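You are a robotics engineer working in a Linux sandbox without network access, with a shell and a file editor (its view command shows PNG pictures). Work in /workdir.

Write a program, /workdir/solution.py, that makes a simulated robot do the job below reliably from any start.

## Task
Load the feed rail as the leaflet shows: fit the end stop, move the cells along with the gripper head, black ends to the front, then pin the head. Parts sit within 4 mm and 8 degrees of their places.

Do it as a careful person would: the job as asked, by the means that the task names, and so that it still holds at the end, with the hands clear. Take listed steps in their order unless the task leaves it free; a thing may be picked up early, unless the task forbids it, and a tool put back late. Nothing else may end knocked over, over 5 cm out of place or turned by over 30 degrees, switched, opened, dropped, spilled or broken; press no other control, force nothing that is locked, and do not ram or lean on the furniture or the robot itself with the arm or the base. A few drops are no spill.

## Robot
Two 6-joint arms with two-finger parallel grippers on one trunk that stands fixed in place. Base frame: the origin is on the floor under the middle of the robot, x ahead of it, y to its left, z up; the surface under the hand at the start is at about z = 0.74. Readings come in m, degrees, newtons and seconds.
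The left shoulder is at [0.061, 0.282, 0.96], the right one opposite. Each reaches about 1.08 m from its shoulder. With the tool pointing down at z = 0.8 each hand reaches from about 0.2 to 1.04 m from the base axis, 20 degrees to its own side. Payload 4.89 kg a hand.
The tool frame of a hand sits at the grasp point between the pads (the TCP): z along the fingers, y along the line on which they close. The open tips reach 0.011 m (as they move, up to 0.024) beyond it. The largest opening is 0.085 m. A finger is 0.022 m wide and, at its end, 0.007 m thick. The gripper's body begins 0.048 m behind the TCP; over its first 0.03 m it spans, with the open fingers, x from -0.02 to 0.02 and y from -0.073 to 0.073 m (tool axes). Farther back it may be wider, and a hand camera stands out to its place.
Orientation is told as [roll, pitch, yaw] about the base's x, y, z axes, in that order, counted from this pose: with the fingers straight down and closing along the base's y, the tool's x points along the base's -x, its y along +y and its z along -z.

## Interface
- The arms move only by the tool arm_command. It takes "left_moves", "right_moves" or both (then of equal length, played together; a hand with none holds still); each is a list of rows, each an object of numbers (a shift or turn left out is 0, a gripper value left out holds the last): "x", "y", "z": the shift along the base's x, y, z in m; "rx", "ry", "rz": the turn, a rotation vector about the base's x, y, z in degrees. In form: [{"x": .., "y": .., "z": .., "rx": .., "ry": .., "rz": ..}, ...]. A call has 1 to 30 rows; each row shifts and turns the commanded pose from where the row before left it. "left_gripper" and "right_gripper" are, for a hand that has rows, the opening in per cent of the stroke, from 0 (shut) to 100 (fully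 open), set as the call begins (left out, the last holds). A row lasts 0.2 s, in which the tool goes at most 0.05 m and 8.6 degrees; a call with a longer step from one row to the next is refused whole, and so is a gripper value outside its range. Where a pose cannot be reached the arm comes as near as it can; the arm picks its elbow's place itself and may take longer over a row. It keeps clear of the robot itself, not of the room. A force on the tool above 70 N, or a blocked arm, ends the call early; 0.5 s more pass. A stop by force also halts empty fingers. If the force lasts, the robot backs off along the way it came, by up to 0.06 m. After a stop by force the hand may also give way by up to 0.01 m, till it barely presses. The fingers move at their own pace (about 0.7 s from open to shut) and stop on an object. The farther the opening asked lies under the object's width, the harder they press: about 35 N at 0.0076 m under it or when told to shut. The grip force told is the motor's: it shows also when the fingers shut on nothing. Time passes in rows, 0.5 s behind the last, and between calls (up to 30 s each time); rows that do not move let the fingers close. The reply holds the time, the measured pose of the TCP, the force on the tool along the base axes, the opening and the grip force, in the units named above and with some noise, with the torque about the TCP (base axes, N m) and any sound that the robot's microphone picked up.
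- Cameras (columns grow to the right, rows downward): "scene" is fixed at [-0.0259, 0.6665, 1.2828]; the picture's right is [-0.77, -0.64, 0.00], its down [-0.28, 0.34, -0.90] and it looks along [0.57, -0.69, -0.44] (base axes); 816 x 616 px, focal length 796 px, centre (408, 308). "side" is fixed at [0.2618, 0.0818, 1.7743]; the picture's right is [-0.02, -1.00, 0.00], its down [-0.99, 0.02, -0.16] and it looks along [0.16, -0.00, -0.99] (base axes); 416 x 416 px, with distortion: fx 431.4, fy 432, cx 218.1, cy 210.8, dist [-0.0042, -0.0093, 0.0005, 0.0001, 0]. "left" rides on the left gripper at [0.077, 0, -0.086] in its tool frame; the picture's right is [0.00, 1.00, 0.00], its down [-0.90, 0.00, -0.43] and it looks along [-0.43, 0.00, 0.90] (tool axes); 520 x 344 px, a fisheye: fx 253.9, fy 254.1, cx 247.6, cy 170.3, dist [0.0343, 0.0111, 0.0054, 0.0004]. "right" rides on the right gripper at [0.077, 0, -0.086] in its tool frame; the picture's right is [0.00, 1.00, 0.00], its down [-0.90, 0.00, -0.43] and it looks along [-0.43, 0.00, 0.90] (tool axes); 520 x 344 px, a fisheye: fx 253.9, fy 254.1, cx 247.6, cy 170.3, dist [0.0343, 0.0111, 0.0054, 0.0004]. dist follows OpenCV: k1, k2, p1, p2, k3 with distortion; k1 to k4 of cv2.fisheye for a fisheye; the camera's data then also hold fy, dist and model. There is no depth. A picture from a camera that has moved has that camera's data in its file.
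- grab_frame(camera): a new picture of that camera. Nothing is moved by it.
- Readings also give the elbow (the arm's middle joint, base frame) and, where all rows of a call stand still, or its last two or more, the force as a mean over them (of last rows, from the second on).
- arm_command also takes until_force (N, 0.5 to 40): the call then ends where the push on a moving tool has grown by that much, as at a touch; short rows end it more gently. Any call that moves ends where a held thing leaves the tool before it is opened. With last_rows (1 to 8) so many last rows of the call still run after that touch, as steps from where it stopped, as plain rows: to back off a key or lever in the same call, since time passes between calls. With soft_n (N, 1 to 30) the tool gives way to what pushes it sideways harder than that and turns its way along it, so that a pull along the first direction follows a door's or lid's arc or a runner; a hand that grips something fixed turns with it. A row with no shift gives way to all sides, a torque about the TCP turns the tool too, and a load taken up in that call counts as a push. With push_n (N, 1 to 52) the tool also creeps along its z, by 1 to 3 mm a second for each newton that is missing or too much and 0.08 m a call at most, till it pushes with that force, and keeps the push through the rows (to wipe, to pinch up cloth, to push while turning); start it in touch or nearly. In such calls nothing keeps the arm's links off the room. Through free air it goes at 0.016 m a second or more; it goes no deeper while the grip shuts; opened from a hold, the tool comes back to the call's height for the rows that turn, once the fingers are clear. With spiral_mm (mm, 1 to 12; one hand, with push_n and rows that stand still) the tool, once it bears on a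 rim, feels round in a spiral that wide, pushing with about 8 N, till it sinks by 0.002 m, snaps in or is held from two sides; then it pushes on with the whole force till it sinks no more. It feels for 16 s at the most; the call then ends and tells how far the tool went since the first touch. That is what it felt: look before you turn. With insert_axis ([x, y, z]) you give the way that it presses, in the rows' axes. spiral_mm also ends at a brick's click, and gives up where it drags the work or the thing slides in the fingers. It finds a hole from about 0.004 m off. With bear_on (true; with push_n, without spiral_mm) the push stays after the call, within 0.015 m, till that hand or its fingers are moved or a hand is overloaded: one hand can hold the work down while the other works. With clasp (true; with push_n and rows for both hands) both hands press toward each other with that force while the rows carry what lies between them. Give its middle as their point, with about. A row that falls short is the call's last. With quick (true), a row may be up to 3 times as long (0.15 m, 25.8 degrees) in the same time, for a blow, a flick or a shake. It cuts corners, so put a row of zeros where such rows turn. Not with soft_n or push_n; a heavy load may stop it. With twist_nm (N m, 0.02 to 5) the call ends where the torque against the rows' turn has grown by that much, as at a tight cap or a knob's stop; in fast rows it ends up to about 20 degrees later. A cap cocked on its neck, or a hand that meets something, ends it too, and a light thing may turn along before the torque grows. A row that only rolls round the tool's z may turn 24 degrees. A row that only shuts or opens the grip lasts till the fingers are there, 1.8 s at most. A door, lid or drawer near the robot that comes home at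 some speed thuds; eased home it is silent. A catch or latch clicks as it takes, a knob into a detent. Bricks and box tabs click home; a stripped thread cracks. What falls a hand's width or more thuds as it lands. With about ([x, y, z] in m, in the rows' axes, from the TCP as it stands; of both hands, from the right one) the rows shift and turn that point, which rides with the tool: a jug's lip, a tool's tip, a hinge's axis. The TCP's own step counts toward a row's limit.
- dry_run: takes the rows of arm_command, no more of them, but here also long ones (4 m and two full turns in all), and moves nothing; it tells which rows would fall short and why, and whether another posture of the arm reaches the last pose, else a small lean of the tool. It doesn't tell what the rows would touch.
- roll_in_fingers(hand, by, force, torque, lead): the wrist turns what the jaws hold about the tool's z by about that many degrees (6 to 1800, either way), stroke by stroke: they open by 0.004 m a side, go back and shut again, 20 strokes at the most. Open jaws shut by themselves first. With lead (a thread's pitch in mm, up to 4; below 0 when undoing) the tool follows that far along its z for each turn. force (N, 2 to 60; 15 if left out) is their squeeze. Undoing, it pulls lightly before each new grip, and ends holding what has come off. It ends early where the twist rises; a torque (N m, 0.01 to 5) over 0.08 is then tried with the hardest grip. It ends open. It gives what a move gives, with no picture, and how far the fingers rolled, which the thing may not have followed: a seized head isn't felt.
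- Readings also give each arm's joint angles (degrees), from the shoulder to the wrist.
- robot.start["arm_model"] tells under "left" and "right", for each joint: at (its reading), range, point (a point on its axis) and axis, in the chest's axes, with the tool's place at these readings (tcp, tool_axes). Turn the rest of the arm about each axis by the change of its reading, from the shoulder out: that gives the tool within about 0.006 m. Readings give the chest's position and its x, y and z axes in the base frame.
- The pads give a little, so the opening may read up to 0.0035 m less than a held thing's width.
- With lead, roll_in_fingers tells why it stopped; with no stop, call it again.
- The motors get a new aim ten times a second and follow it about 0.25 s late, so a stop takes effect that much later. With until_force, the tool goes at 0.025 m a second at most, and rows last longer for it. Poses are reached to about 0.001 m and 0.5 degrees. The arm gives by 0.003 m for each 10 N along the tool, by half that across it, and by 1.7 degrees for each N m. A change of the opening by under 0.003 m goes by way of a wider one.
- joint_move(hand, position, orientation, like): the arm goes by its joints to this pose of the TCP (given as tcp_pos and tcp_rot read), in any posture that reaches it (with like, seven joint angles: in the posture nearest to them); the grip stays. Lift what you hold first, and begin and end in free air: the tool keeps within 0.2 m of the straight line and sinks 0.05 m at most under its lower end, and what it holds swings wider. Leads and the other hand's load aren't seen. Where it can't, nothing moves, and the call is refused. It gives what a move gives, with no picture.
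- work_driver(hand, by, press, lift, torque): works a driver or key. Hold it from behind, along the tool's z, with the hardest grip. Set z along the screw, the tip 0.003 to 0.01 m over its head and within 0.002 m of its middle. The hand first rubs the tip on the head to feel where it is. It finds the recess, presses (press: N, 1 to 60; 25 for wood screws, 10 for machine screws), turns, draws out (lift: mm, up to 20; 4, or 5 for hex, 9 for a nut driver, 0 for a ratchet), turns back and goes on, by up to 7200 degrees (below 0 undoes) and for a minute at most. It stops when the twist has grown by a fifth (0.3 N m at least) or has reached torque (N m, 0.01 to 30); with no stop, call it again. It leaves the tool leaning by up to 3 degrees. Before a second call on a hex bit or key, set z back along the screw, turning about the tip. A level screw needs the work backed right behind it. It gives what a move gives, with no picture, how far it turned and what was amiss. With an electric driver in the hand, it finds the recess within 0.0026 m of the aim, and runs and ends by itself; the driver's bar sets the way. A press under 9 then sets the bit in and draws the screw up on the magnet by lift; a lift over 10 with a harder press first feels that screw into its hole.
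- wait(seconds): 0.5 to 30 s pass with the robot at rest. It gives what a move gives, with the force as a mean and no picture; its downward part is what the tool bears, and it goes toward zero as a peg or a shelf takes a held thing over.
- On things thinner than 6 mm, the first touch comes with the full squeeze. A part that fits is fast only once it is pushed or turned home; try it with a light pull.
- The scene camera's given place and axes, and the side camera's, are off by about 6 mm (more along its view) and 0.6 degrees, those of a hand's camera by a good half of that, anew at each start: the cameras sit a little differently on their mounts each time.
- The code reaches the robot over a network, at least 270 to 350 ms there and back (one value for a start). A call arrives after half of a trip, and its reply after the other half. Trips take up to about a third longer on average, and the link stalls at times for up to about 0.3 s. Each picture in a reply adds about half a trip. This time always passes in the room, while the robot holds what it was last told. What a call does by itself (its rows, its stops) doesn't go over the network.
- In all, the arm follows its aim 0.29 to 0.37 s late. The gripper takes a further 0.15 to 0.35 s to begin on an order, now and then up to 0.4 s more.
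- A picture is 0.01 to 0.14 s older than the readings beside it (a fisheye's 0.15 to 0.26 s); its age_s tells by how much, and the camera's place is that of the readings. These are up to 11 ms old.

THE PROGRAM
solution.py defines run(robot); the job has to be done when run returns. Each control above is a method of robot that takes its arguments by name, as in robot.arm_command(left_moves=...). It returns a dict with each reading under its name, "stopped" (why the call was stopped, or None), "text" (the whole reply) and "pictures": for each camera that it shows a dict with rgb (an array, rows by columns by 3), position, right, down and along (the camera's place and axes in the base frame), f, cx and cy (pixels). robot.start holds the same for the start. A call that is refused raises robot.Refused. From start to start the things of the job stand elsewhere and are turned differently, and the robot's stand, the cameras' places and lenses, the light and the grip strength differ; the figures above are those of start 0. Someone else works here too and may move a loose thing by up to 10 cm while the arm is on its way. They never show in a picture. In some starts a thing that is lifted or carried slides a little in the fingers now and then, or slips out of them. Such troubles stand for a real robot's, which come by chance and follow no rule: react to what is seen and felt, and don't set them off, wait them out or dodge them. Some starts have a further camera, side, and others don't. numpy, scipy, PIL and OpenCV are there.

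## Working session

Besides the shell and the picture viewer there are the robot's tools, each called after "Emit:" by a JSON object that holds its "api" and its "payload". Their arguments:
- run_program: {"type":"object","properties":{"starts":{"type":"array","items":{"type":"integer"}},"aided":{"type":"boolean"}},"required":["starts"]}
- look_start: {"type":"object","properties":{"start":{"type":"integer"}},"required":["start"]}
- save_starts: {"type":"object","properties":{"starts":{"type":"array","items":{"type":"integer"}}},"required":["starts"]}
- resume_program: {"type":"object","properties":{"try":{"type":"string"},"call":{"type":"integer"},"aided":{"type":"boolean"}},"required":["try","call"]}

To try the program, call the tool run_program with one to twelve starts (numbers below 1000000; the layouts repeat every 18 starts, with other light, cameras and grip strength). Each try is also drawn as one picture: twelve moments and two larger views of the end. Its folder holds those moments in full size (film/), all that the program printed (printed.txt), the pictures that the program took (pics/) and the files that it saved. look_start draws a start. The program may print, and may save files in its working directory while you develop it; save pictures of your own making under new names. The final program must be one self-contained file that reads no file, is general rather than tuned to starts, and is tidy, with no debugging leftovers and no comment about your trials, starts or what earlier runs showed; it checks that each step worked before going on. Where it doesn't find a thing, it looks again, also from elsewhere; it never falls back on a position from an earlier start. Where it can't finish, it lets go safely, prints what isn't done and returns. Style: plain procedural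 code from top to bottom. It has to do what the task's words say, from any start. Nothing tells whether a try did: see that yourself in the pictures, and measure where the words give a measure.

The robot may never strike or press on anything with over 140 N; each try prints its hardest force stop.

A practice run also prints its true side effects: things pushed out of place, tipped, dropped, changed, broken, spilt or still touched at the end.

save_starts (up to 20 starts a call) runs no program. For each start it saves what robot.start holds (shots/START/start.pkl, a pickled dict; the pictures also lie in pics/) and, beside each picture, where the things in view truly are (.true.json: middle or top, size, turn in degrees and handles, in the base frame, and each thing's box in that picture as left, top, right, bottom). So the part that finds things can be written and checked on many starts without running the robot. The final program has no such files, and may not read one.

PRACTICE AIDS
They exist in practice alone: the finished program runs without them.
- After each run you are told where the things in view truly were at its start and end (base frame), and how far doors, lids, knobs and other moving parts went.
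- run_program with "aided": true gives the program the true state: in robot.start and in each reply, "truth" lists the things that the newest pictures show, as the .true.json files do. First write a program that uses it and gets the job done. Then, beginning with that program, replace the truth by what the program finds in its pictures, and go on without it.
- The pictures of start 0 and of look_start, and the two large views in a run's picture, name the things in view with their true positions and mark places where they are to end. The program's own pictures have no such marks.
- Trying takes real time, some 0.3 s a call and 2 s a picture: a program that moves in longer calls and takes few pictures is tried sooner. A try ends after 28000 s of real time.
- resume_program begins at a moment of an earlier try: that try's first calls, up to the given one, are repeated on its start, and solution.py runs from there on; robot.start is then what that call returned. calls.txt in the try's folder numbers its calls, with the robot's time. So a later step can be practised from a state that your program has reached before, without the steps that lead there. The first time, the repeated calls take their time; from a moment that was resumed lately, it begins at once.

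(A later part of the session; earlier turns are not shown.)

```bash
cd /workdir/runs; for s in 0 4; do echo == $s; grep -v "off_seat\|calibrate" 016_start$s/log.txt | cut -c1-260; done
```

```text
== 0
[12] loose_parts ('end stop', [])
[13] loose_parts ('end stop', [(([377.8, -121.7, 763.4], [-0.0, 0.01, 1.0]), 0.96, 'true [0.377, -0.122, 0.766] -74.0 0 err [0.8, 0.3, -2.6]')])
[15] loose_parts ('end stop', [(([378.0, -120.9, 764.9], [0.0, 0.0, 1.0]), 0.98, 'true [0.377, -0.122, 0.766] -74.0 0 err [1.0, 1.1, -1.1]')])
[15] refit_part (([378.0, -120.9, 764.9], [0.0, 0.0, 1.0]), 0.98, 'true [0.377, -0.122, 0.766] -74.0 0 err [1.0, 1.1, -1.1]')
[15] approach ('right', (([378.0, -120.9, 793.9], [0, 0, 16]), ([533.2, -151.0, 850.7], [0, 0, 0]), True, 0.03))
   guarded 80.7 free [0.8, -0.8, 0.3] [0.4, -0.3, 0.1] gap 29.6
[15] pick (True, 16.1, 35.2)
## dropped end stop ([-15.6, -152.3, 135.0], [10, 8, 0])
!! 92.0 stopped in row 4 (right hand): the held thing left the tool; the commanded pose is now the measured one [] ([538.2, -151.6, 896.8], [10, 9, 0])
[15] insert (False, ['end stop'])
[19] seen_seated (False, ['end stop'])
[20] loose_parts ('end stop', [])
[21] loose_parts ('end stop', [(([522.3, -144.3, 825.4], [0.98, 0.19, -0.0]), 0.62, 'true [0.526, -0.147, 0.833] -84.0 25 err [-3.7, 2.7, -7.6]')])
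[23] loose_parts ('end stop', [(([523.5, -137.5, 815.1], [-0.08, 0.98, -0.19]), 0.6, 'true [0.526, -0.147, 0.833] -84.0 25 err [-2.5, 9.5, -17.9]')])
[23] refit_part None
[25] loose_parts ('end stop', [])
[25] refit_part (([526.2, -146.1, 831.9], [0.31, 0.28, 0.91]), 0.92, 'true [0.526, -0.147, 0.833] -84.0 25 err [0.2, 0.9, -1.1]')
[27] loose_parts ('end stop', [])
[27] refit_part (([526.5, -145.6, 832.1], [0.32, 0.27, 0.91]), 0.92, 'true [0.526, -0.147, 0.833] -84.0 25 err [0.5, 1.4, -0.9]')
[27] approach ('right', (([530.4, -137.5, 861.7], [-15, 5, 4]), ([527.0, -151.0, 851.9], [0, -15, 0]), True, 0.03))
   guarded 165.6 free [1.4, -0.7, -0.9] [-0.1, 0.2, 0.7] gap 30.3
[27] pick (True, 15.8, 34.9)
[28] see_held (([-3.8, 1.1, -30.3], [0.24, 0.01, 0.97]), 'true [0.531, -0.151, 0.911] -90.0 0 err [0.5, 1.0, -0.5]')
   guarded 178.1 touch [0.4, -0.8, 4.6] [-0.6, 1.4, 0.1] gap 15.8
[28] insert (True, ['end stop'])
[30] seen_seated (True, ['end stop'])
[30] fit_in (True, ['end stop'])
   guarded 199.9 free [0.2, -0.7, 0.6] [-0.2, 0.0, -0.3] gap 40.4
   guarded 208.9 free [0.1, 2.5, 0.5] [-3.6, 11.4, -1.2] gap 21.8
[30] stroke_head (True, [])
[31] loose_parts ('lock pin', [(([351.7, -211.8, 769.2], [0.0, 0.01, 1.0]), 0.9, 'true [0.351, -0.213, 0.773] -57.0 0 err [0.7, 1.2, -3.8]')])
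[33] loose_parts ('lock pin', [(([351.5, -211.1, 773.7], [-0.0, -0.01, 1.0]), 0.89, 'true [0.351, -0.213, 0.773] -57.0 0 err [0.5, 1.9, 0.7]')])
[33] refit_part (([351.4, -211.2, 773.8], [0.0, -0.0, 1.0]), 0.88, 'true [0.351, -0.213, 0.773] -57.0 0 err [0.4, 1.8, 0.8]')
[33] approach ('right', (([351.5, -211.1, 806.8], [0, 0, 8]), ([610.8, 36.7, 859.7], [0, 0, 0]), True, 0.032))
   guarded 241.4 free [0.6, 0.1, -0.3] [0.1, -0.1, 0.4] gap 32.2
[33] pick (True, 17.9, 34.6)
## dropped lock pin ([-50.7, 95.3, 161.0], [-10, 4, 0])
[37] seen_seated (False, ['lock pin'])
[38] find_slide (np.float64(0.14921565525877262), [])
[39] loose_parts ('lock pin', [(([468.8, 98.2, 749.1], [-0.71, -0.71, 0.01]), 0.85, 'true [0.465, 0.098, 0.751] -33.0 94 err [3.8, 0.2, -1.9]')])
[41] loose_parts ('lock pin', [(([466.5, 101.1, 749.4], [-0.54, -0.84, 0.02]), 0.75, 'true [0.465, 0.098, 0.751] -33.0 94 err [1.5, 3.1, -1.6]')])
[41] refit_part (([467.0, 100.2, 751.9], [-0.61, -0.79, -0.03]), 0.81, 'true [0.465, 0.098, 0.751] -33.0 94 err [2.0, 2.2, 0.9]')
[41] approach ('right', (([457.2, 87.6, 765.6], [0, 0, 0]), ([535.9, 106.3, 820.7], [0, 0, 0]), False, 0.085))
   guarded 296.4 free [-0.4, -0.2, -1.1] [0.3, 0.4, 0.2] gap 85.3
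[41] pick (True, 25.3, 34.5)
   guarded 306.2 touch [0.4, 0.2, 35.9] [-0.5, -0.5, 0.8] gap 25.0
[41] set_down (None, [])
[42] loose_parts ('lock pin', [(([548.4, 122.5, 802.5], [-0.65, -0.76, 0.02]), 0.92, 'true [0.546, 0.12, 0.805] -40.0 90 err [2.4, 2.5, -2.5]')])
[44] loose_parts ('lock pin', [(([547.3, 122.0, 805.3], [-0.64, -0.77, 0.01]), 0.85, 'true [0.546, 0.12, 0.805] -40.0 90 err [1.3, 2.0, 0.3]')])
[44] refit_part (([547.4, 122.1, 805.3], [-0.64, -0.77, 0.01]), 0.82, 'true [0.546, 0.12, 0.805] -40.0 90 err [1.4, 2.1, 0.3]')
[44] approach ('right', (([536.7, 109.3, 821.4], [0, 0, 50]), ([519.4, 106.3, 819.9], [0, 0, 0]), False, 0.032))
   guarded 336.3 free [-0.1, -0.2, -0.8] [0.6, 0.0, -0.6] gap 32.0
[44] pick (True, 18.0, 35.0)
!! 341.3 stopped in row 12 (right hand): the held thing left the tool; the commanded pose is now the measured one ['heard: thud'] ([525.6, 107.8, 938.9], [0, 0, 20])
[44] set_down (None, [])
[45] loose_parts ('lock pin', [(([538.4, 215.6, 801.3], [-0.93, 0.37, -0.05]), 0.57, 'true [0.531, 0.227, 0.752] -171.0 97 err [7.4, -11.4, 49.3]'), (([529.0, 259.1, 748.0], [0.11, -0.99, 0.02]), 0.78, 'true [0.531, 0.227, 0.752] -171.0 97 err [-2.0, 32.1, -4.
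[47] loose_parts ('lock pin', [(([530.8, 228.9, 746.4], [-0.09, 1.0, 0.0]), 0.9, 'true [0.531, 0.227, 0.752] -171.0 97 err [-0.2, 1.9, -5.6]')])
[47] refit_part None
[49] loose_parts ('lock pin', [(([531.4, 228.2, 752.5], [-0.08, 0.97, -0.22]), 0.85, 'true [0.531, 0.227, 0.752] -171.0 97 err [0.4, 1.2, 0.5]'), (([531.4, 228.1, 753.0], [-0.08, 0.97, -0.22]), 0.85, 'true [0.531, 0.227, 0.752] -171.0 97 err [0.4, 1.1, 1.0]')]
[49] refit_part (([531.6, 227.3, 749.0], [-0.09, 1.0, 0.01]), 0.89, 'true [0.531, 0.227, 0.752] -171.0 97 err [0.6, 0.3, -3.0]')
[49] approach ('right', (([530.1, 243.7, 765.2], [0, 0, 95]), ([519.4, 106.3, 819.9], [0, 0, -180]), False, 0.032))
   guarded 388.4 free [0.0, 0.8, 0.2] [-0.3, -0.3, 0.2] gap 32.1
[49] pick (True, 17.7, 35.0)
   guarded 399.4 touch [-0.3, 0.7, 33.9] [-0.4, 0.2, 0.9] gap 17.7
[49] set_down (None, [])
[50] loose_parts ('lock pin', [(([538.3, 107.3, 804.8], [-1.0, 0.02, 0.02]), 0.9, 'true [0.536, 0.106, 0.805] -91.0 90 err [2.3, 1.3, -0.2]')])
[52] loose_parts ('lock pin', [(([538.1, 107.3, 805.1], [-1.0, 0.01, -0.0]), 0.88, 'true [0.536, 0.106, 0.805] -91.0 90 err [2.1, 1.3, 0.1]')])
[52] refit_part (([538.1, 107.3, 805.1], [-1.0, 0.01, -0.0]), 0.88, 'true [0.536, 0.106, 0.805] -91.0 90 err [2.1, 1.3, 0.1]')
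[52] approach ('right', (([508.9, 107.8, 821.8], [0, -45, -1]), ([594.1, 36.7, 855.9], [0, 45, -180]), True, 0.032))
   guarded 432.5 free [0.1, 0.1, 0.5] [0.1, -0.1, -1.3] gap 32.3
[52] pick (True, 17.5, 34.9)
!! 445.4 stopped in row 17 (right hand): the held thing left the tool; the commanded pose is now the measured one [] ([595.3, 68.5, 915.6], [0, 45, 180])
[52] insert (False, ['lock pin'])
[56] seen_seated (False, ['lock pin'])
[57] find_slide (np.float64(0.14886822856186008), [])
[58] loose_parts ('lock pin', [(([466.3, 94.9, 747.6], [-0.47, 0.88, 0.05]), 0.82, 'true [0.463, 0.094, 0.749] 24.0 90 err [3.3, 0.9, -1.4]')])
[60] loose_parts ('lock pin', [(([464.6, 94.6, 749.3], [-0.41, 0.91, 0.04]), 0.91, 'true [0.463, 0.094, 0.749] 24.0 90 err [1.6, 0.6, 0.3]')])
[60] refit_part (([464.7, 94.6, 749.0], [-0.41, 0.91, 0.04]), 0.93, 'true [0.463, 0.094, 0.749] 24.0 90 err [1.7, 0.6, -0.0]')
[60] approach ('right', (([458.2, 109.1, 765.6], [0, 0, 0]), ([535.9, 106.3, 820.7], [0, 0, 0]), False, 0.085))
   guarded 488.3 free [0.3, -0.7, 0.7] [0.8, -0.2, -0.2] gap 85.3
!! missed 491.6 ([451.5, 109.3, 768.2], [0, 1, -1]) [] [41.6, 39.5, 0.0, 95.4, 134.1, 89.7, 42.5]
[60] pick (True, 33.4, 30.2)
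!! missed 496.6 ([542.1, 106.4, 853.3], [0, -1, 1]) ([535.9, 106.3, 855.7], [0, 0, 0]) [36.8, 38.0, 0.0, 82.9, 121.7, 90.4, 35.8]
   guarded 499.4 touch [5.4, -0.5, 34.9] [-0.3, 0.4, 1.1] gap 26.2
[60] set_down (None, [])
[61] loose_parts ('lock pin', [(([542.1, 97.1, 809.4], [-0.59, 0.81, 0.03]), 0.82, 'true [0.542, 0.098, 0.805] 37.0 90 err [0.1, -0.9, 4.4]')])
[63] loose_parts ('lock pin', [(([541.6, 98.0, 802.9], [-0.51, 0.85, 0.13]), 0.65, 'true [0.542, 0.098, 0.805] 37.0 90 err [-0.4, -0.0, -2.1]')])
[63] refit_part (([543.2, 98.2, 804.7], [-0.6, 0.79, 0.13]), 0.81, 'true [0.542, 0.098, 0.805] 37.0 90 err [1.2, 0.2, -0.3]')
[63] approach ('right', (([524.9, 122.1, 820.5], [0, 53, 127]), ([599.0, 36.7, 858.6], [0, -30, 0]), True, 0.032))
   guarded 529.9 free [-1.0, 0.9, 0.8] [-1.0, 0.0, 0.5] gap 32.0
[63] pick (True, 18.1, 34.5)
[64] see_held (([-9.2, 2.3, -31.5], [0.53, -0.01, 0.85]), 'true [0.611, 0.037, 0.884] -17.0 7 err [-4.0, 1.6, 1.2]')
   guarded 549.1 touch [-3.1, -0.0, 17.8] [-2.0, 1.8, -0.3] gap 18.1
[65] see_held (([-7.1, 1.9, -36.4], [0.63, -0.02, 0.78]), 'true [0.614, 0.033, 0.871] -17.0 6 err [0.3, 1.8, -1.2]')
   guarded 563.7 touch [0.7, -0.4, 10.5] [1.0, -0.3, 0.9] gap 18.1
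[65] insert (True, ['lock pin'])
[67] seen_seated (True, ['lock pin'])
[67] fit_in (True, ['lock pin'])
== 4
[12] loose_parts ('end stop', [(([558.9, -241.7, 762.9], [-0.0, 0.01, 1.0]), 0.91, 'true [0.557, -0.241, 0.766] -80.0 0 err [1.9, -0.7, -3.1]')])
[14] loose_parts ('end stop', [(([558.5, -240.9, 764.5], [0.0, 0.0, 1.0]), 0.98, 'true [0.557, -0.241, 0.766] -80.0 0 err [1.5, 0.1, -1.5]')])
[14] refit_part (([558.5, -240.9, 764.5], [0.0, 0.0, 1.0]), 0.98, 'true [0.557, -0.241, 0.766] -80.0 0 err [1.5, 0.1, -1.5]')
[14] approach ('right', (([558.5, -240.9, 793.5], [0, 0, 10]), ([582.9, -152.8, 850.4], [0, 0, 0]), True, 0.03))
   guarded 72.7 free [-0.1, 0.7, -0.5] [-1.2, 0.3, 0.4] gap 29.6
[14] pick (True, 16.2, 21.1)
## dropped end stop ([-11.3, -152.3, 135.0], [19, 6, 0])
[18] seen_seated (False, ['end stop'])
[19] loose_parts ('end stop', [(([549.9, -128.2, 818.3], [-0.01, 0.7, -0.71]), 0.67, 'true [0.567, -0.139, 0.834] -102.0 13 err [-17.1, 10.8, -15.7]')])
[21] loose_parts ('end stop', [(([568.9, -131.6, 820.1], [0.19, 0.97, -0.16]), 0.77, 'true [0.567, -0.139, 0.834] -102.0 13 err [1.9, 7.4, -13.9]')])
[21] refit_part None
[21] approach ('right', (([566.7, -142.8, 833.9], [0, 0, 79]), ([585.2, 104.5, 820.3], [0, 0, 0]), False, 0.085))
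   guarded 123.0 free [0.1, -2.8, 2.2] [0.0, 0.5, 0.3] gap 85.0
[21] pick (True, 61.2, 20.7)
   guarded 135.8 touch [-0.4, -1.8, 21.6] [0.3, 1.0, 0.0] gap 60.4
[21] set_down (None, [])
[22] loose_parts ('end stop', [(([585.4, 102.1, 820.5], [-0.07, -0.02, 1.0]), 0.91, 'true [0.584, 0.103, 0.822] 179.0 0 err [1.4, -0.9, -1.5]')])
[24] loose_parts ('end stop', [])
[24] refit_part (([584.8, 101.5, 821.6], [-0.0, -0.01, 1.0]), 0.96, 'true [0.584, 0.103, 0.822] 179.0 0 err [0.8, -1.5, -0.4]')
[24] approach ('right', (([584.8, 101.5, 850.6], [0, 0, 89]), ([582.9, -152.8, 850.4], [0, 0, 0]), True, 0.03))
   guarded 160.4 free [-0.0, -0.7, 0.2] [0.5, 0.4, 0.8] gap 29.3
[24] pick (True, 16.1, 20.7)
[25] see_held (([2.5, -0.2, -29.7], [0.0, -0.01, 1.0]), 'true [0.584, -0.153, 0.903] 90.0 1 err [0.8, -0.6, -0.8]')
   guarded 172.9 touch [-0.6, 0.2, 15.3] [0.4, 0.1, -0.9] gap 16.1
[26] see_held (([2.4, 0.2, -30.0], [-0.0, 0.0, 1.0]), 'true [0.581, -0.151, 0.846] 90.0 1 err [0.6, -0.0, -1.6]')
   guarded 180.1 touch [0.2, 0.3, 3.4] [-1.0, 0.7, 0.0] gap 16.1
[26] insert (True, ['end stop'])
[28] seen_seated (True, ['end stop'])
[28] fit_in (True, ['end stop'])
   guarded 200.4 free [-0.0, 0.3, -0.5] [-0.2, 0.2, 0.2] gap 40.2
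   guarded 209.2 free [-0.1, 2.6, -0.5] [-0.6, 4.1, 0.1] gap 21.9
[28] stroke_head (True, [])
[29] loose_parts ('lock pin', [(([436.2, -237.8, 744.8], [0.61, 0.79, -0.07]), 0.77, 'true [0.443, -0.218, 0.773] -118.0 0 err [-6.8, -19.8, -28.2]')])
[31] loose_parts ('lock pin', [(([443.0, -218.7, 772.8], [0.02, 0.01, 1.0]), 0.87, 'true [0.443, -0.218, 0.773] -118.0 0 err [0.0, -0.7, -0.2]')])
[31] refit_part None
[33] loose_parts ('lock pin', [(([443.4, -217.9, 773.2], [-0.01, 0.0, 1.0]), 0.88, 'true [0.443, -0.218, 0.773] -118.0 0 err [0.4, 0.1, 0.2]')])
[33] refit_part (([443.1, -217.8, 773.5], [-0.0, -0.0, 1.0]), 0.89, 'true [0.443, -0.218, 0.773] -118.0 0 err [0.1, 0.2, 0.5]')
[33] approach ('right', (([443.4, -217.9, 806.3], [0, 0, 1]), ([660.2, 35.0, 859.3], [0, 0, 0]), True, 0.032))
   guarded 249.5 free [0.4, 0.7, 1.1] [1.1, 0.4, 1.0] gap 32.2
[33] pick (True, 18.1, 20.8)
!! 259.6 None ['heard: thud'] ([549.5, 93.9, 900.8], [16, 17, 0])
## dropped lock pin ([-53.6, 95.3, 161.0], [16, 17, 0])
[37] seen_seated (False, ['lock pin'])
[38] find_slide (np.float64(0.1490781626535926), [])
[39] loose_parts ('lock pin', [(([460.2, 159.8, 744.1], [0.21, -0.98, 0.01]), 0.87, 'true [0.46, 0.158, 0.749] 15.0 90 err [0.2, 1.8, -4.9]')])
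[41] loose_parts ('lock pin', [(([461.9, 157.5, 749.1], [0.2, -0.98, 0.03]), 0.84, 'true [0.46, 0.158, 0.749] 15.0 90 err [1.9, -0.5, 0.1]')])
[41] refit_part (([461.9, 157.6, 748.7], [0.2, -0.98, 0.03]), 0.85, 'true [0.46, 0.158, 0.749] 15.0 90 err [1.9, -0.4, -0.3]')
[41] approach ('right', (([465.2, 141.4, 764.9], [0, 0, 101]), ([568.7, 104.5, 819.4], [0, 0, 0]), False, 0.032))
   guarded 307.2 touch [0.2, -0.6, 18.1] [0.5, -0.6, 1.4] gap 32.3
[41] pick (False, 32.3, 0.0)
[42] loose_parts ('lock pin', [(([459.3, 159.9, 744.2], [0.25, -0.97, 0.01]), 0.89, 'true [0.46, 0.158, 0.749] 15.0 90 err [-0.7, 1.9, -4.8]')])
[44] loose_parts ('lock pin', [(([469.4, 127.8, 748.4], [-0.25, 0.97, 0.06]), 0.77, 'true [0.46, 0.158, 0.749] 15.0 90 err [9.4, -30.2, -0.6]')])
[44] refit_part (([461.5, 159.0, 749.9], [0.24, -0.97, -0.02]), 0.91, 'true [0.46, 0.158, 0.749] 15.0 90 err [1.5, 1.0, 0.9]')
[44] approach ('right', (([465.5, 143.0, 766.0], [0, 0, -76]), ([568.7, 104.5, 819.4], [0, 0, -180]), False, 0.032))
   guarded 335.2 touch [0.1, 0.5, 16.5] [0.8, 0.3, 1.1] gap 31.4
[44] pick (False, 31.5, 0.1)
[45] loose_parts ('lock pin', [(([459.7, 160.1, 743.6], [0.22, -0.98, -0.0]), 0.9, 'true [0.46, 0.158, 0.749] 15.0 90 err [-0.3, 2.1, -5.4]')])
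[47] loose_parts ('lock pin', [(([469.9, 127.4, 746.8], [-0.28, 0.96, 0.08]), 0.8, 'true [0.46, 0.158, 0.749] 15.0 90 err [9.9, -30.6, -2.2]')])
[47] refit_part (([470.4, 127.3, 745.8], [-0.29, 0.95, 0.09]), 0.78, 'true [0.46, 0.158, 0.749] 15.0 90 err [10.4, -30.7, -3.2]')
[49] loose_parts ('lock pin', [(([462.9, 158.9, 749.2], [0.15, -0.99, -0.01]), 0.77, 'true [0.46, 0.158, 0.749] 15.0 90 err [2.9, 0.9, 0.2]')])
[49] refit_part (([462.1, 159.0, 747.4], [0.19, -0.98, 0.02]), 0.82, 'true [0.46, 0.158, 0.749] 15.0 90 err [2.1, 1.0, -1.6]')
[51] loose_parts ('lock pin', [(([462.3, 157.5, 748.9], [0.19, -0.98, -0.03]), 0.85, 'true [0.46, 0.158, 0.749] 15.0 90 err [2.3, -0.5, -0.1]')])
[51] refit_part (([462.3, 157.5, 748.8], [0.19, -0.98, -0.03]), 0.84, 'true [0.46, 0.158, 0.749] 15.0 90 err [2.3, -0.5, -0.2]')
[51] approach ('right', (([466.4, 136.6, 767.1], [0, -15, 101]), ([563.9, 104.5, 821.5], [0, -15, 0]), False, 0.032))
   guarded 385.1 touch [1.2, -5.2, 17.1] [0.7, -0.8, 0.9] gap 32.4
[51] pick (False, 32.4, 0.0)
[52] loose_parts ('lock pin', [(([458.9, 159.9, 743.5], [0.26, -0.97, -0.01]), 0.87, 'true [0.46, 0.158, 0.749] 15.0 90 err [-1.1, 1.9, -5.5]')])
[54] loose_parts ('lock pin', [(([469.9, 127.2, 746.0], [-0.29, 0.95, 0.1]), 0.8, 'true [0.46, 0.158, 0.749] 15.0 90 err [9.9, -30.8, -3.0]')])
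[54] refit_part (([470.7, 127.3, 745.1], [-0.31, 0.95, 0.11]), 0.81, 'true [0.46, 0.158, 0.749] 15.0 90 err [10.7, -30.7, -3.9]')
[56] loose_parts ('lock pin', [(([462.1, 158.3, 749.1], [0.18, -0.98, 0.03]), 0.8, 'true [0.46, 0.158, 0.749] 15.0 90 err [2.1, 0.3, 0.1]')])
[56] refit_part (([468.4, 126.5, 749.6], [-0.23, 0.97, -0.01]), 0.79, 'true [0.46, 0.158, 0.749] 15.0 90 err [8.4, -31.5, 0.6]')
[58] loose_parts ('lock pin', [(([461.8, 157.5, 749.8], [0.21, -0.98, 0.02]), 0.77, 'true [0.46, 0.158, 0.749] 15.0 90 err [1.8, -0.5, 0.8]')])
[58] refit_part (([462.0, 157.3, 750.0], [0.2, -0.98, 0.01]), 0.84, 'true [0.46, 0.158, 0.749] 15.0 90 err [2.0, -0.7, 1.0]')
[58] approach ('right', (([465.3, 141.1, 766.2], [0, 0, 102]), ([568.7, 104.5, 819.4], [0, 0, 0]), False, 0.032))
   guarded 433.5 touch [0.7, 0.9, 16.6] [-0.2, 0.2, 0.6] gap 32.1
[58] pick (False, 32.1, 0.0)
[59] loose_parts ('lock pin', [(([459.9, 159.8, 744.0], [0.24, -0.97, -0.01]), 0.91, 'true [0.46, 0.158, 0.749] 15.0 90 err [-0.1, 1.8, -5.0]')])
[61] loose_parts ('lock pin', [(([469.3, 126.9, 746.8], [-0.24, 0.97, 0.08]), 0.82, 'true [0.46, 0.158, 0.749] 15.0 90 err [9.3, -31.1, -2.2]')])
[61] refit_part (([469.2, 126.9, 746.3], [-0.24, 0.97, 0.09]), 0.82, 'true [0.46, 0.158, 0.749] 15.0 90 err [9.2, -31.1, -2.7]')
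[63] loose_parts ('lock pin', [(([461.9, 158.8, 747.8], [0.2, -0.98, 0.03]), 0.84, 'true [0.46, 0.158, 0.749] 15.0 90 err [1.9, 0.8, -1.2]')])
[63] refit_part (([462.1, 158.8, 747.8], [0.19, -0.98, 0.02]), 0.82, 'true [0.46, 0.158, 0.749] 15.0 90 err [2.1, 0.8, -1.2]')
[65] loose_parts ('lock pin', [(([469.0, 126.9, 746.4], [-0.24, 0.97, 0.1]), 0.81, 'true [0.46, 0.158, 0.749] 15.0 90 err [9.0, -31.1, -2.6]')])
[65] refit_part (([469.0, 126.9, 746.6], [-0.24, 0.97, 0.1]), 0.8, 'true [0.46, 0.158, 0.749] 15.0 90 err [9.0, -31.1, -2.4]')
[67] loose_parts ('lock pin', [(([462.0, 158.9, 747.5], [0.19, -0.98, 0.03]), 0.82, 'true [0.46, 0.158, 0.749] 15.0 90 err [2.0, 0.9, -1.5]')])
[67] refit_part (([462.6, 158.9, 748.4], [0.16, -0.99, 0.01]), 0.78, 'true [0.46, 0.158, 0.749] 15.0 90 err [2.6, 0.9, -0.6]')
[67] approach ('right', None)
[68] loose_parts ('lock pin', [(([460.6, 156.7, 748.1], [0.25, -0.97, -0.03]), 0.91, 'true [0.46, 0.158, 0.749] 15.0 90 err [0.6, -1.3, -0.9]')])
[70] loose_parts ('lock pin', [(([469.3, 127.3, 747.3], [-0.25, 0.97, 0.06]), 0.77, 'true [0.46, 0.158, 0.749] 15.0 90 err [9.3, -30.7, -1.7]')])
[70] refit_part (([469.3, 127.2, 747.1], [-0.25, 0.97, 0.06]), 0.77, 'true [0.46, 0.158, 0.749] 15.0 90 err [9.3, -30.8, -1.9]')
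[72] loose_parts ('lock pin', [(([462.1, 158.9, 748.0], [0.19, -0.98, 0.03]), 0.84, 'true [0.46, 0.158, 0.749] 15.0 90 err [2.1, 0.9, -1.0]')])
[72] refit_part (([468.9, 127.0, 748.6], [-0.25, 0.97, 0.01]), 0.82, 'true [0.46, 0.158, 0.749] 15.0 90 err [8.9, -31.0, -0.4]')
[74] loose_parts ('lock pin', [(([469.5, 127.0, 747.6], [-0.25, 0.97, 0.06]), 0.84, 'true [0.46, 0.158, 0.749] 15.0 90 err [9.5, -31.0, -1.4]')])
[74] refit_part (([469.3, 126.9, 747.4], [-0.25, 0.97, 0.06]), 0.84, 'true [0.46, 0.158, 0.749] 15.0 90 err [9.3, -31.1, -1.6]')
[76] loose_parts ('lock pin', [(([463.1, 158.5, 751.7], [0.15, -0.99, -0.01]), 0.76, 'true [0.46, 0.158, 0.749] 15.0 90 err [3.1, 0.5, 2.7]')])
[76] refit_part (([463.0, 158.5, 751.4], [0.15, -0.99, -0.0]), 0.75, 'true [0.46, 0.158, 0.749] 15.0 90 err [3.0, 0.5, 2.4]')
[76] approach ('right', None)
[77] loose_parts ('lock pin', [(([461.8, 164.9, 743.8], [0.2, -0.97, 0.1]), 0.69, 'true [0.46, 0.158, 0.749] 15.0 90 err [1.8, 6.9, -5.2]')])
[79] loose_parts ('lock pin', [(([469.6, 126.6, 747.8], [-0.26, 0.96, 0.02]), 0.78, 'true [0.46, 0.158, 0.749] 15.0 90 err [9.6, -31.4, -1.2]')])
[79] refit_part (([469.7, 126.7, 747.7], [-0.27, 0.96, 0.03]), 0.79, 'true [0.46, 0.158, 0.749] 15.0 90 err [9.7, -31.3, -1.3]')
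[81] loose_parts ('lock pin', [(([463.2, 159.2, 747.1], [0.15, -0.99, 0.04]), 0.76, 'true [0.46, 0.158, 0.749] 15.0 90 err [3.2, 1.2, -1.9]')])
[81] refit_part (([469.2, 127.1, 748.8], [-0.26, 0.96, -0.01]), 0.81, 'true [0.46, 0.158, 0.749] 15.0 90 err [9.2, -30.9, -0.2]')
[81] approach ('right', (([463.6, 147.7, 767.0], [0, 15, 105]), ([563.9, 104.5, 821.5], [0, 15, -180]), False, 0.032))
   guarded 603.1 touch [-2.1, 3.3, 11.8] [-0.8, 0.5, 1.4] gap 31.7
[81] pick (False, 31.7, 0.1)
[82] loose_parts ('lock pin', [(([459.0, 159.6, 744.7], [0.27, -0.96, -0.01]), 0.87, 'true [0.46, 0.158, 0.749] 15.0 90 err [-1.0, 1.6, -4.3]')])
[84] loose_parts ('lock pin', [(([469.4, 126.9, 747.2], [-0.26, 0.96, 0.07]), 0.78, 'true [0.46, 0.158, 0.749] 15.0 90 err [9.4, -31.1, -1.8]')])
[84] refit_part (([469.4, 126.8, 747.1], [-0.26, 0.96, 0.07]), 0.8, 'true [0.46, 0.158, 0.749] 15.0 90 err [9.4, -31.2, -1.9]')
[86] loose_parts ('lock pin', [(([469.5, 127.8, 748.9], [-0.25, 0.97, -0.01]), 0.75, 'true [0.46, 0.158, 0.749] 15.0 90 err [9.5, -30.2, -0.1]')])
[86] refit_part (([461.7, 157.7, 748.8], [0.24, -0.97, -0.03]), 0.93, 'true [0.46, 0.158, 0.749] 15.0 90 err [1.7, -0.3, -0.2]')
[88] loose_parts ('lock pin', [(([469.3, 127.1, 747.1], [-0.25, 0.97, 0.07]), 0.79, 'true [0.46, 0.158, 0.749] 15.0 90 err [9.3, -30.9, -1.9]')])
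[88] refit_part (([461.4, 159.4, 750.2], [0.24, -0.97, -0.01]), 0.88, 'true [0.46, 0.158, 0.749] 15.0 90 err [1.4, 1.4, 1.2]')
[88] approach ('right', (([466.5, 138.7, 768.4], [0, 15, -76]), ([563.9, 104.5, 821.5], [0, 15, -180]), False, 0.032))
   guarded 651.6 touch [1.6, -2.3, 5.0] [-1.2, 0.8, 0.7] gap 32.3
[88] pick (True, 17.3, 20.5)
   guarded 668.9 touch [0.2, -1.1, 23.5] [0.3, 0.4, 0.2] gap 17.3
[88] set_down (None, [])
[89] loose_parts ('lock pin', [(([588.1, 105.0, 804.7], [-1.0, -0.03, 0.05]), 0.92, 'true [0.586, 0.105, 0.805] -88.0 90 err [2.1, -0.0, -0.3]')])
[91] loose_parts ('lock pin', [(([587.8, 105.1, 805.8], [-1.0, -0.03, -0.0]), 0.88, 'true [0.586, 0.105, 0.805] -88.0 90 err [1.8, 0.1, 0.8]')])
[91] refit_part (([587.7, 105.1, 805.8], [-1.0, -0.03, 0.0]), 0.88, 'true [0.586, 0.105, 0.805] -88.0 90 err [1.7, 0.1, 0.8]')
[91] approach ('right', (([558.6, 104.1, 822.5], [0, -45, 2]), ([643.5, 35.0, 855.5], [0, 45, -180]), True, 0.032))
   guarded 704.3 free [-0.5, 0.2, 1.2] [-0.8, -0.5, 0.5] gap 31.7
[91] pick (True, 18.2, 21.0)
[92] see_held (([7.5, 0.6, -38.7], [-0.71, 0.01, 0.71]), 'true [0.665, 0.035, 0.891] 65.0 0 err [3.2, -0.5, -4.4]')
   guarded 724.7 touch [1.6, -0.6, 12.8] [2.4, 0.6, 1.1] gap 18.2
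[92] insert (True, ['lock pin'])
[94] seen_seated (True, ['lock pin'])
[94] fit_in (True, ['lock pin'])
```

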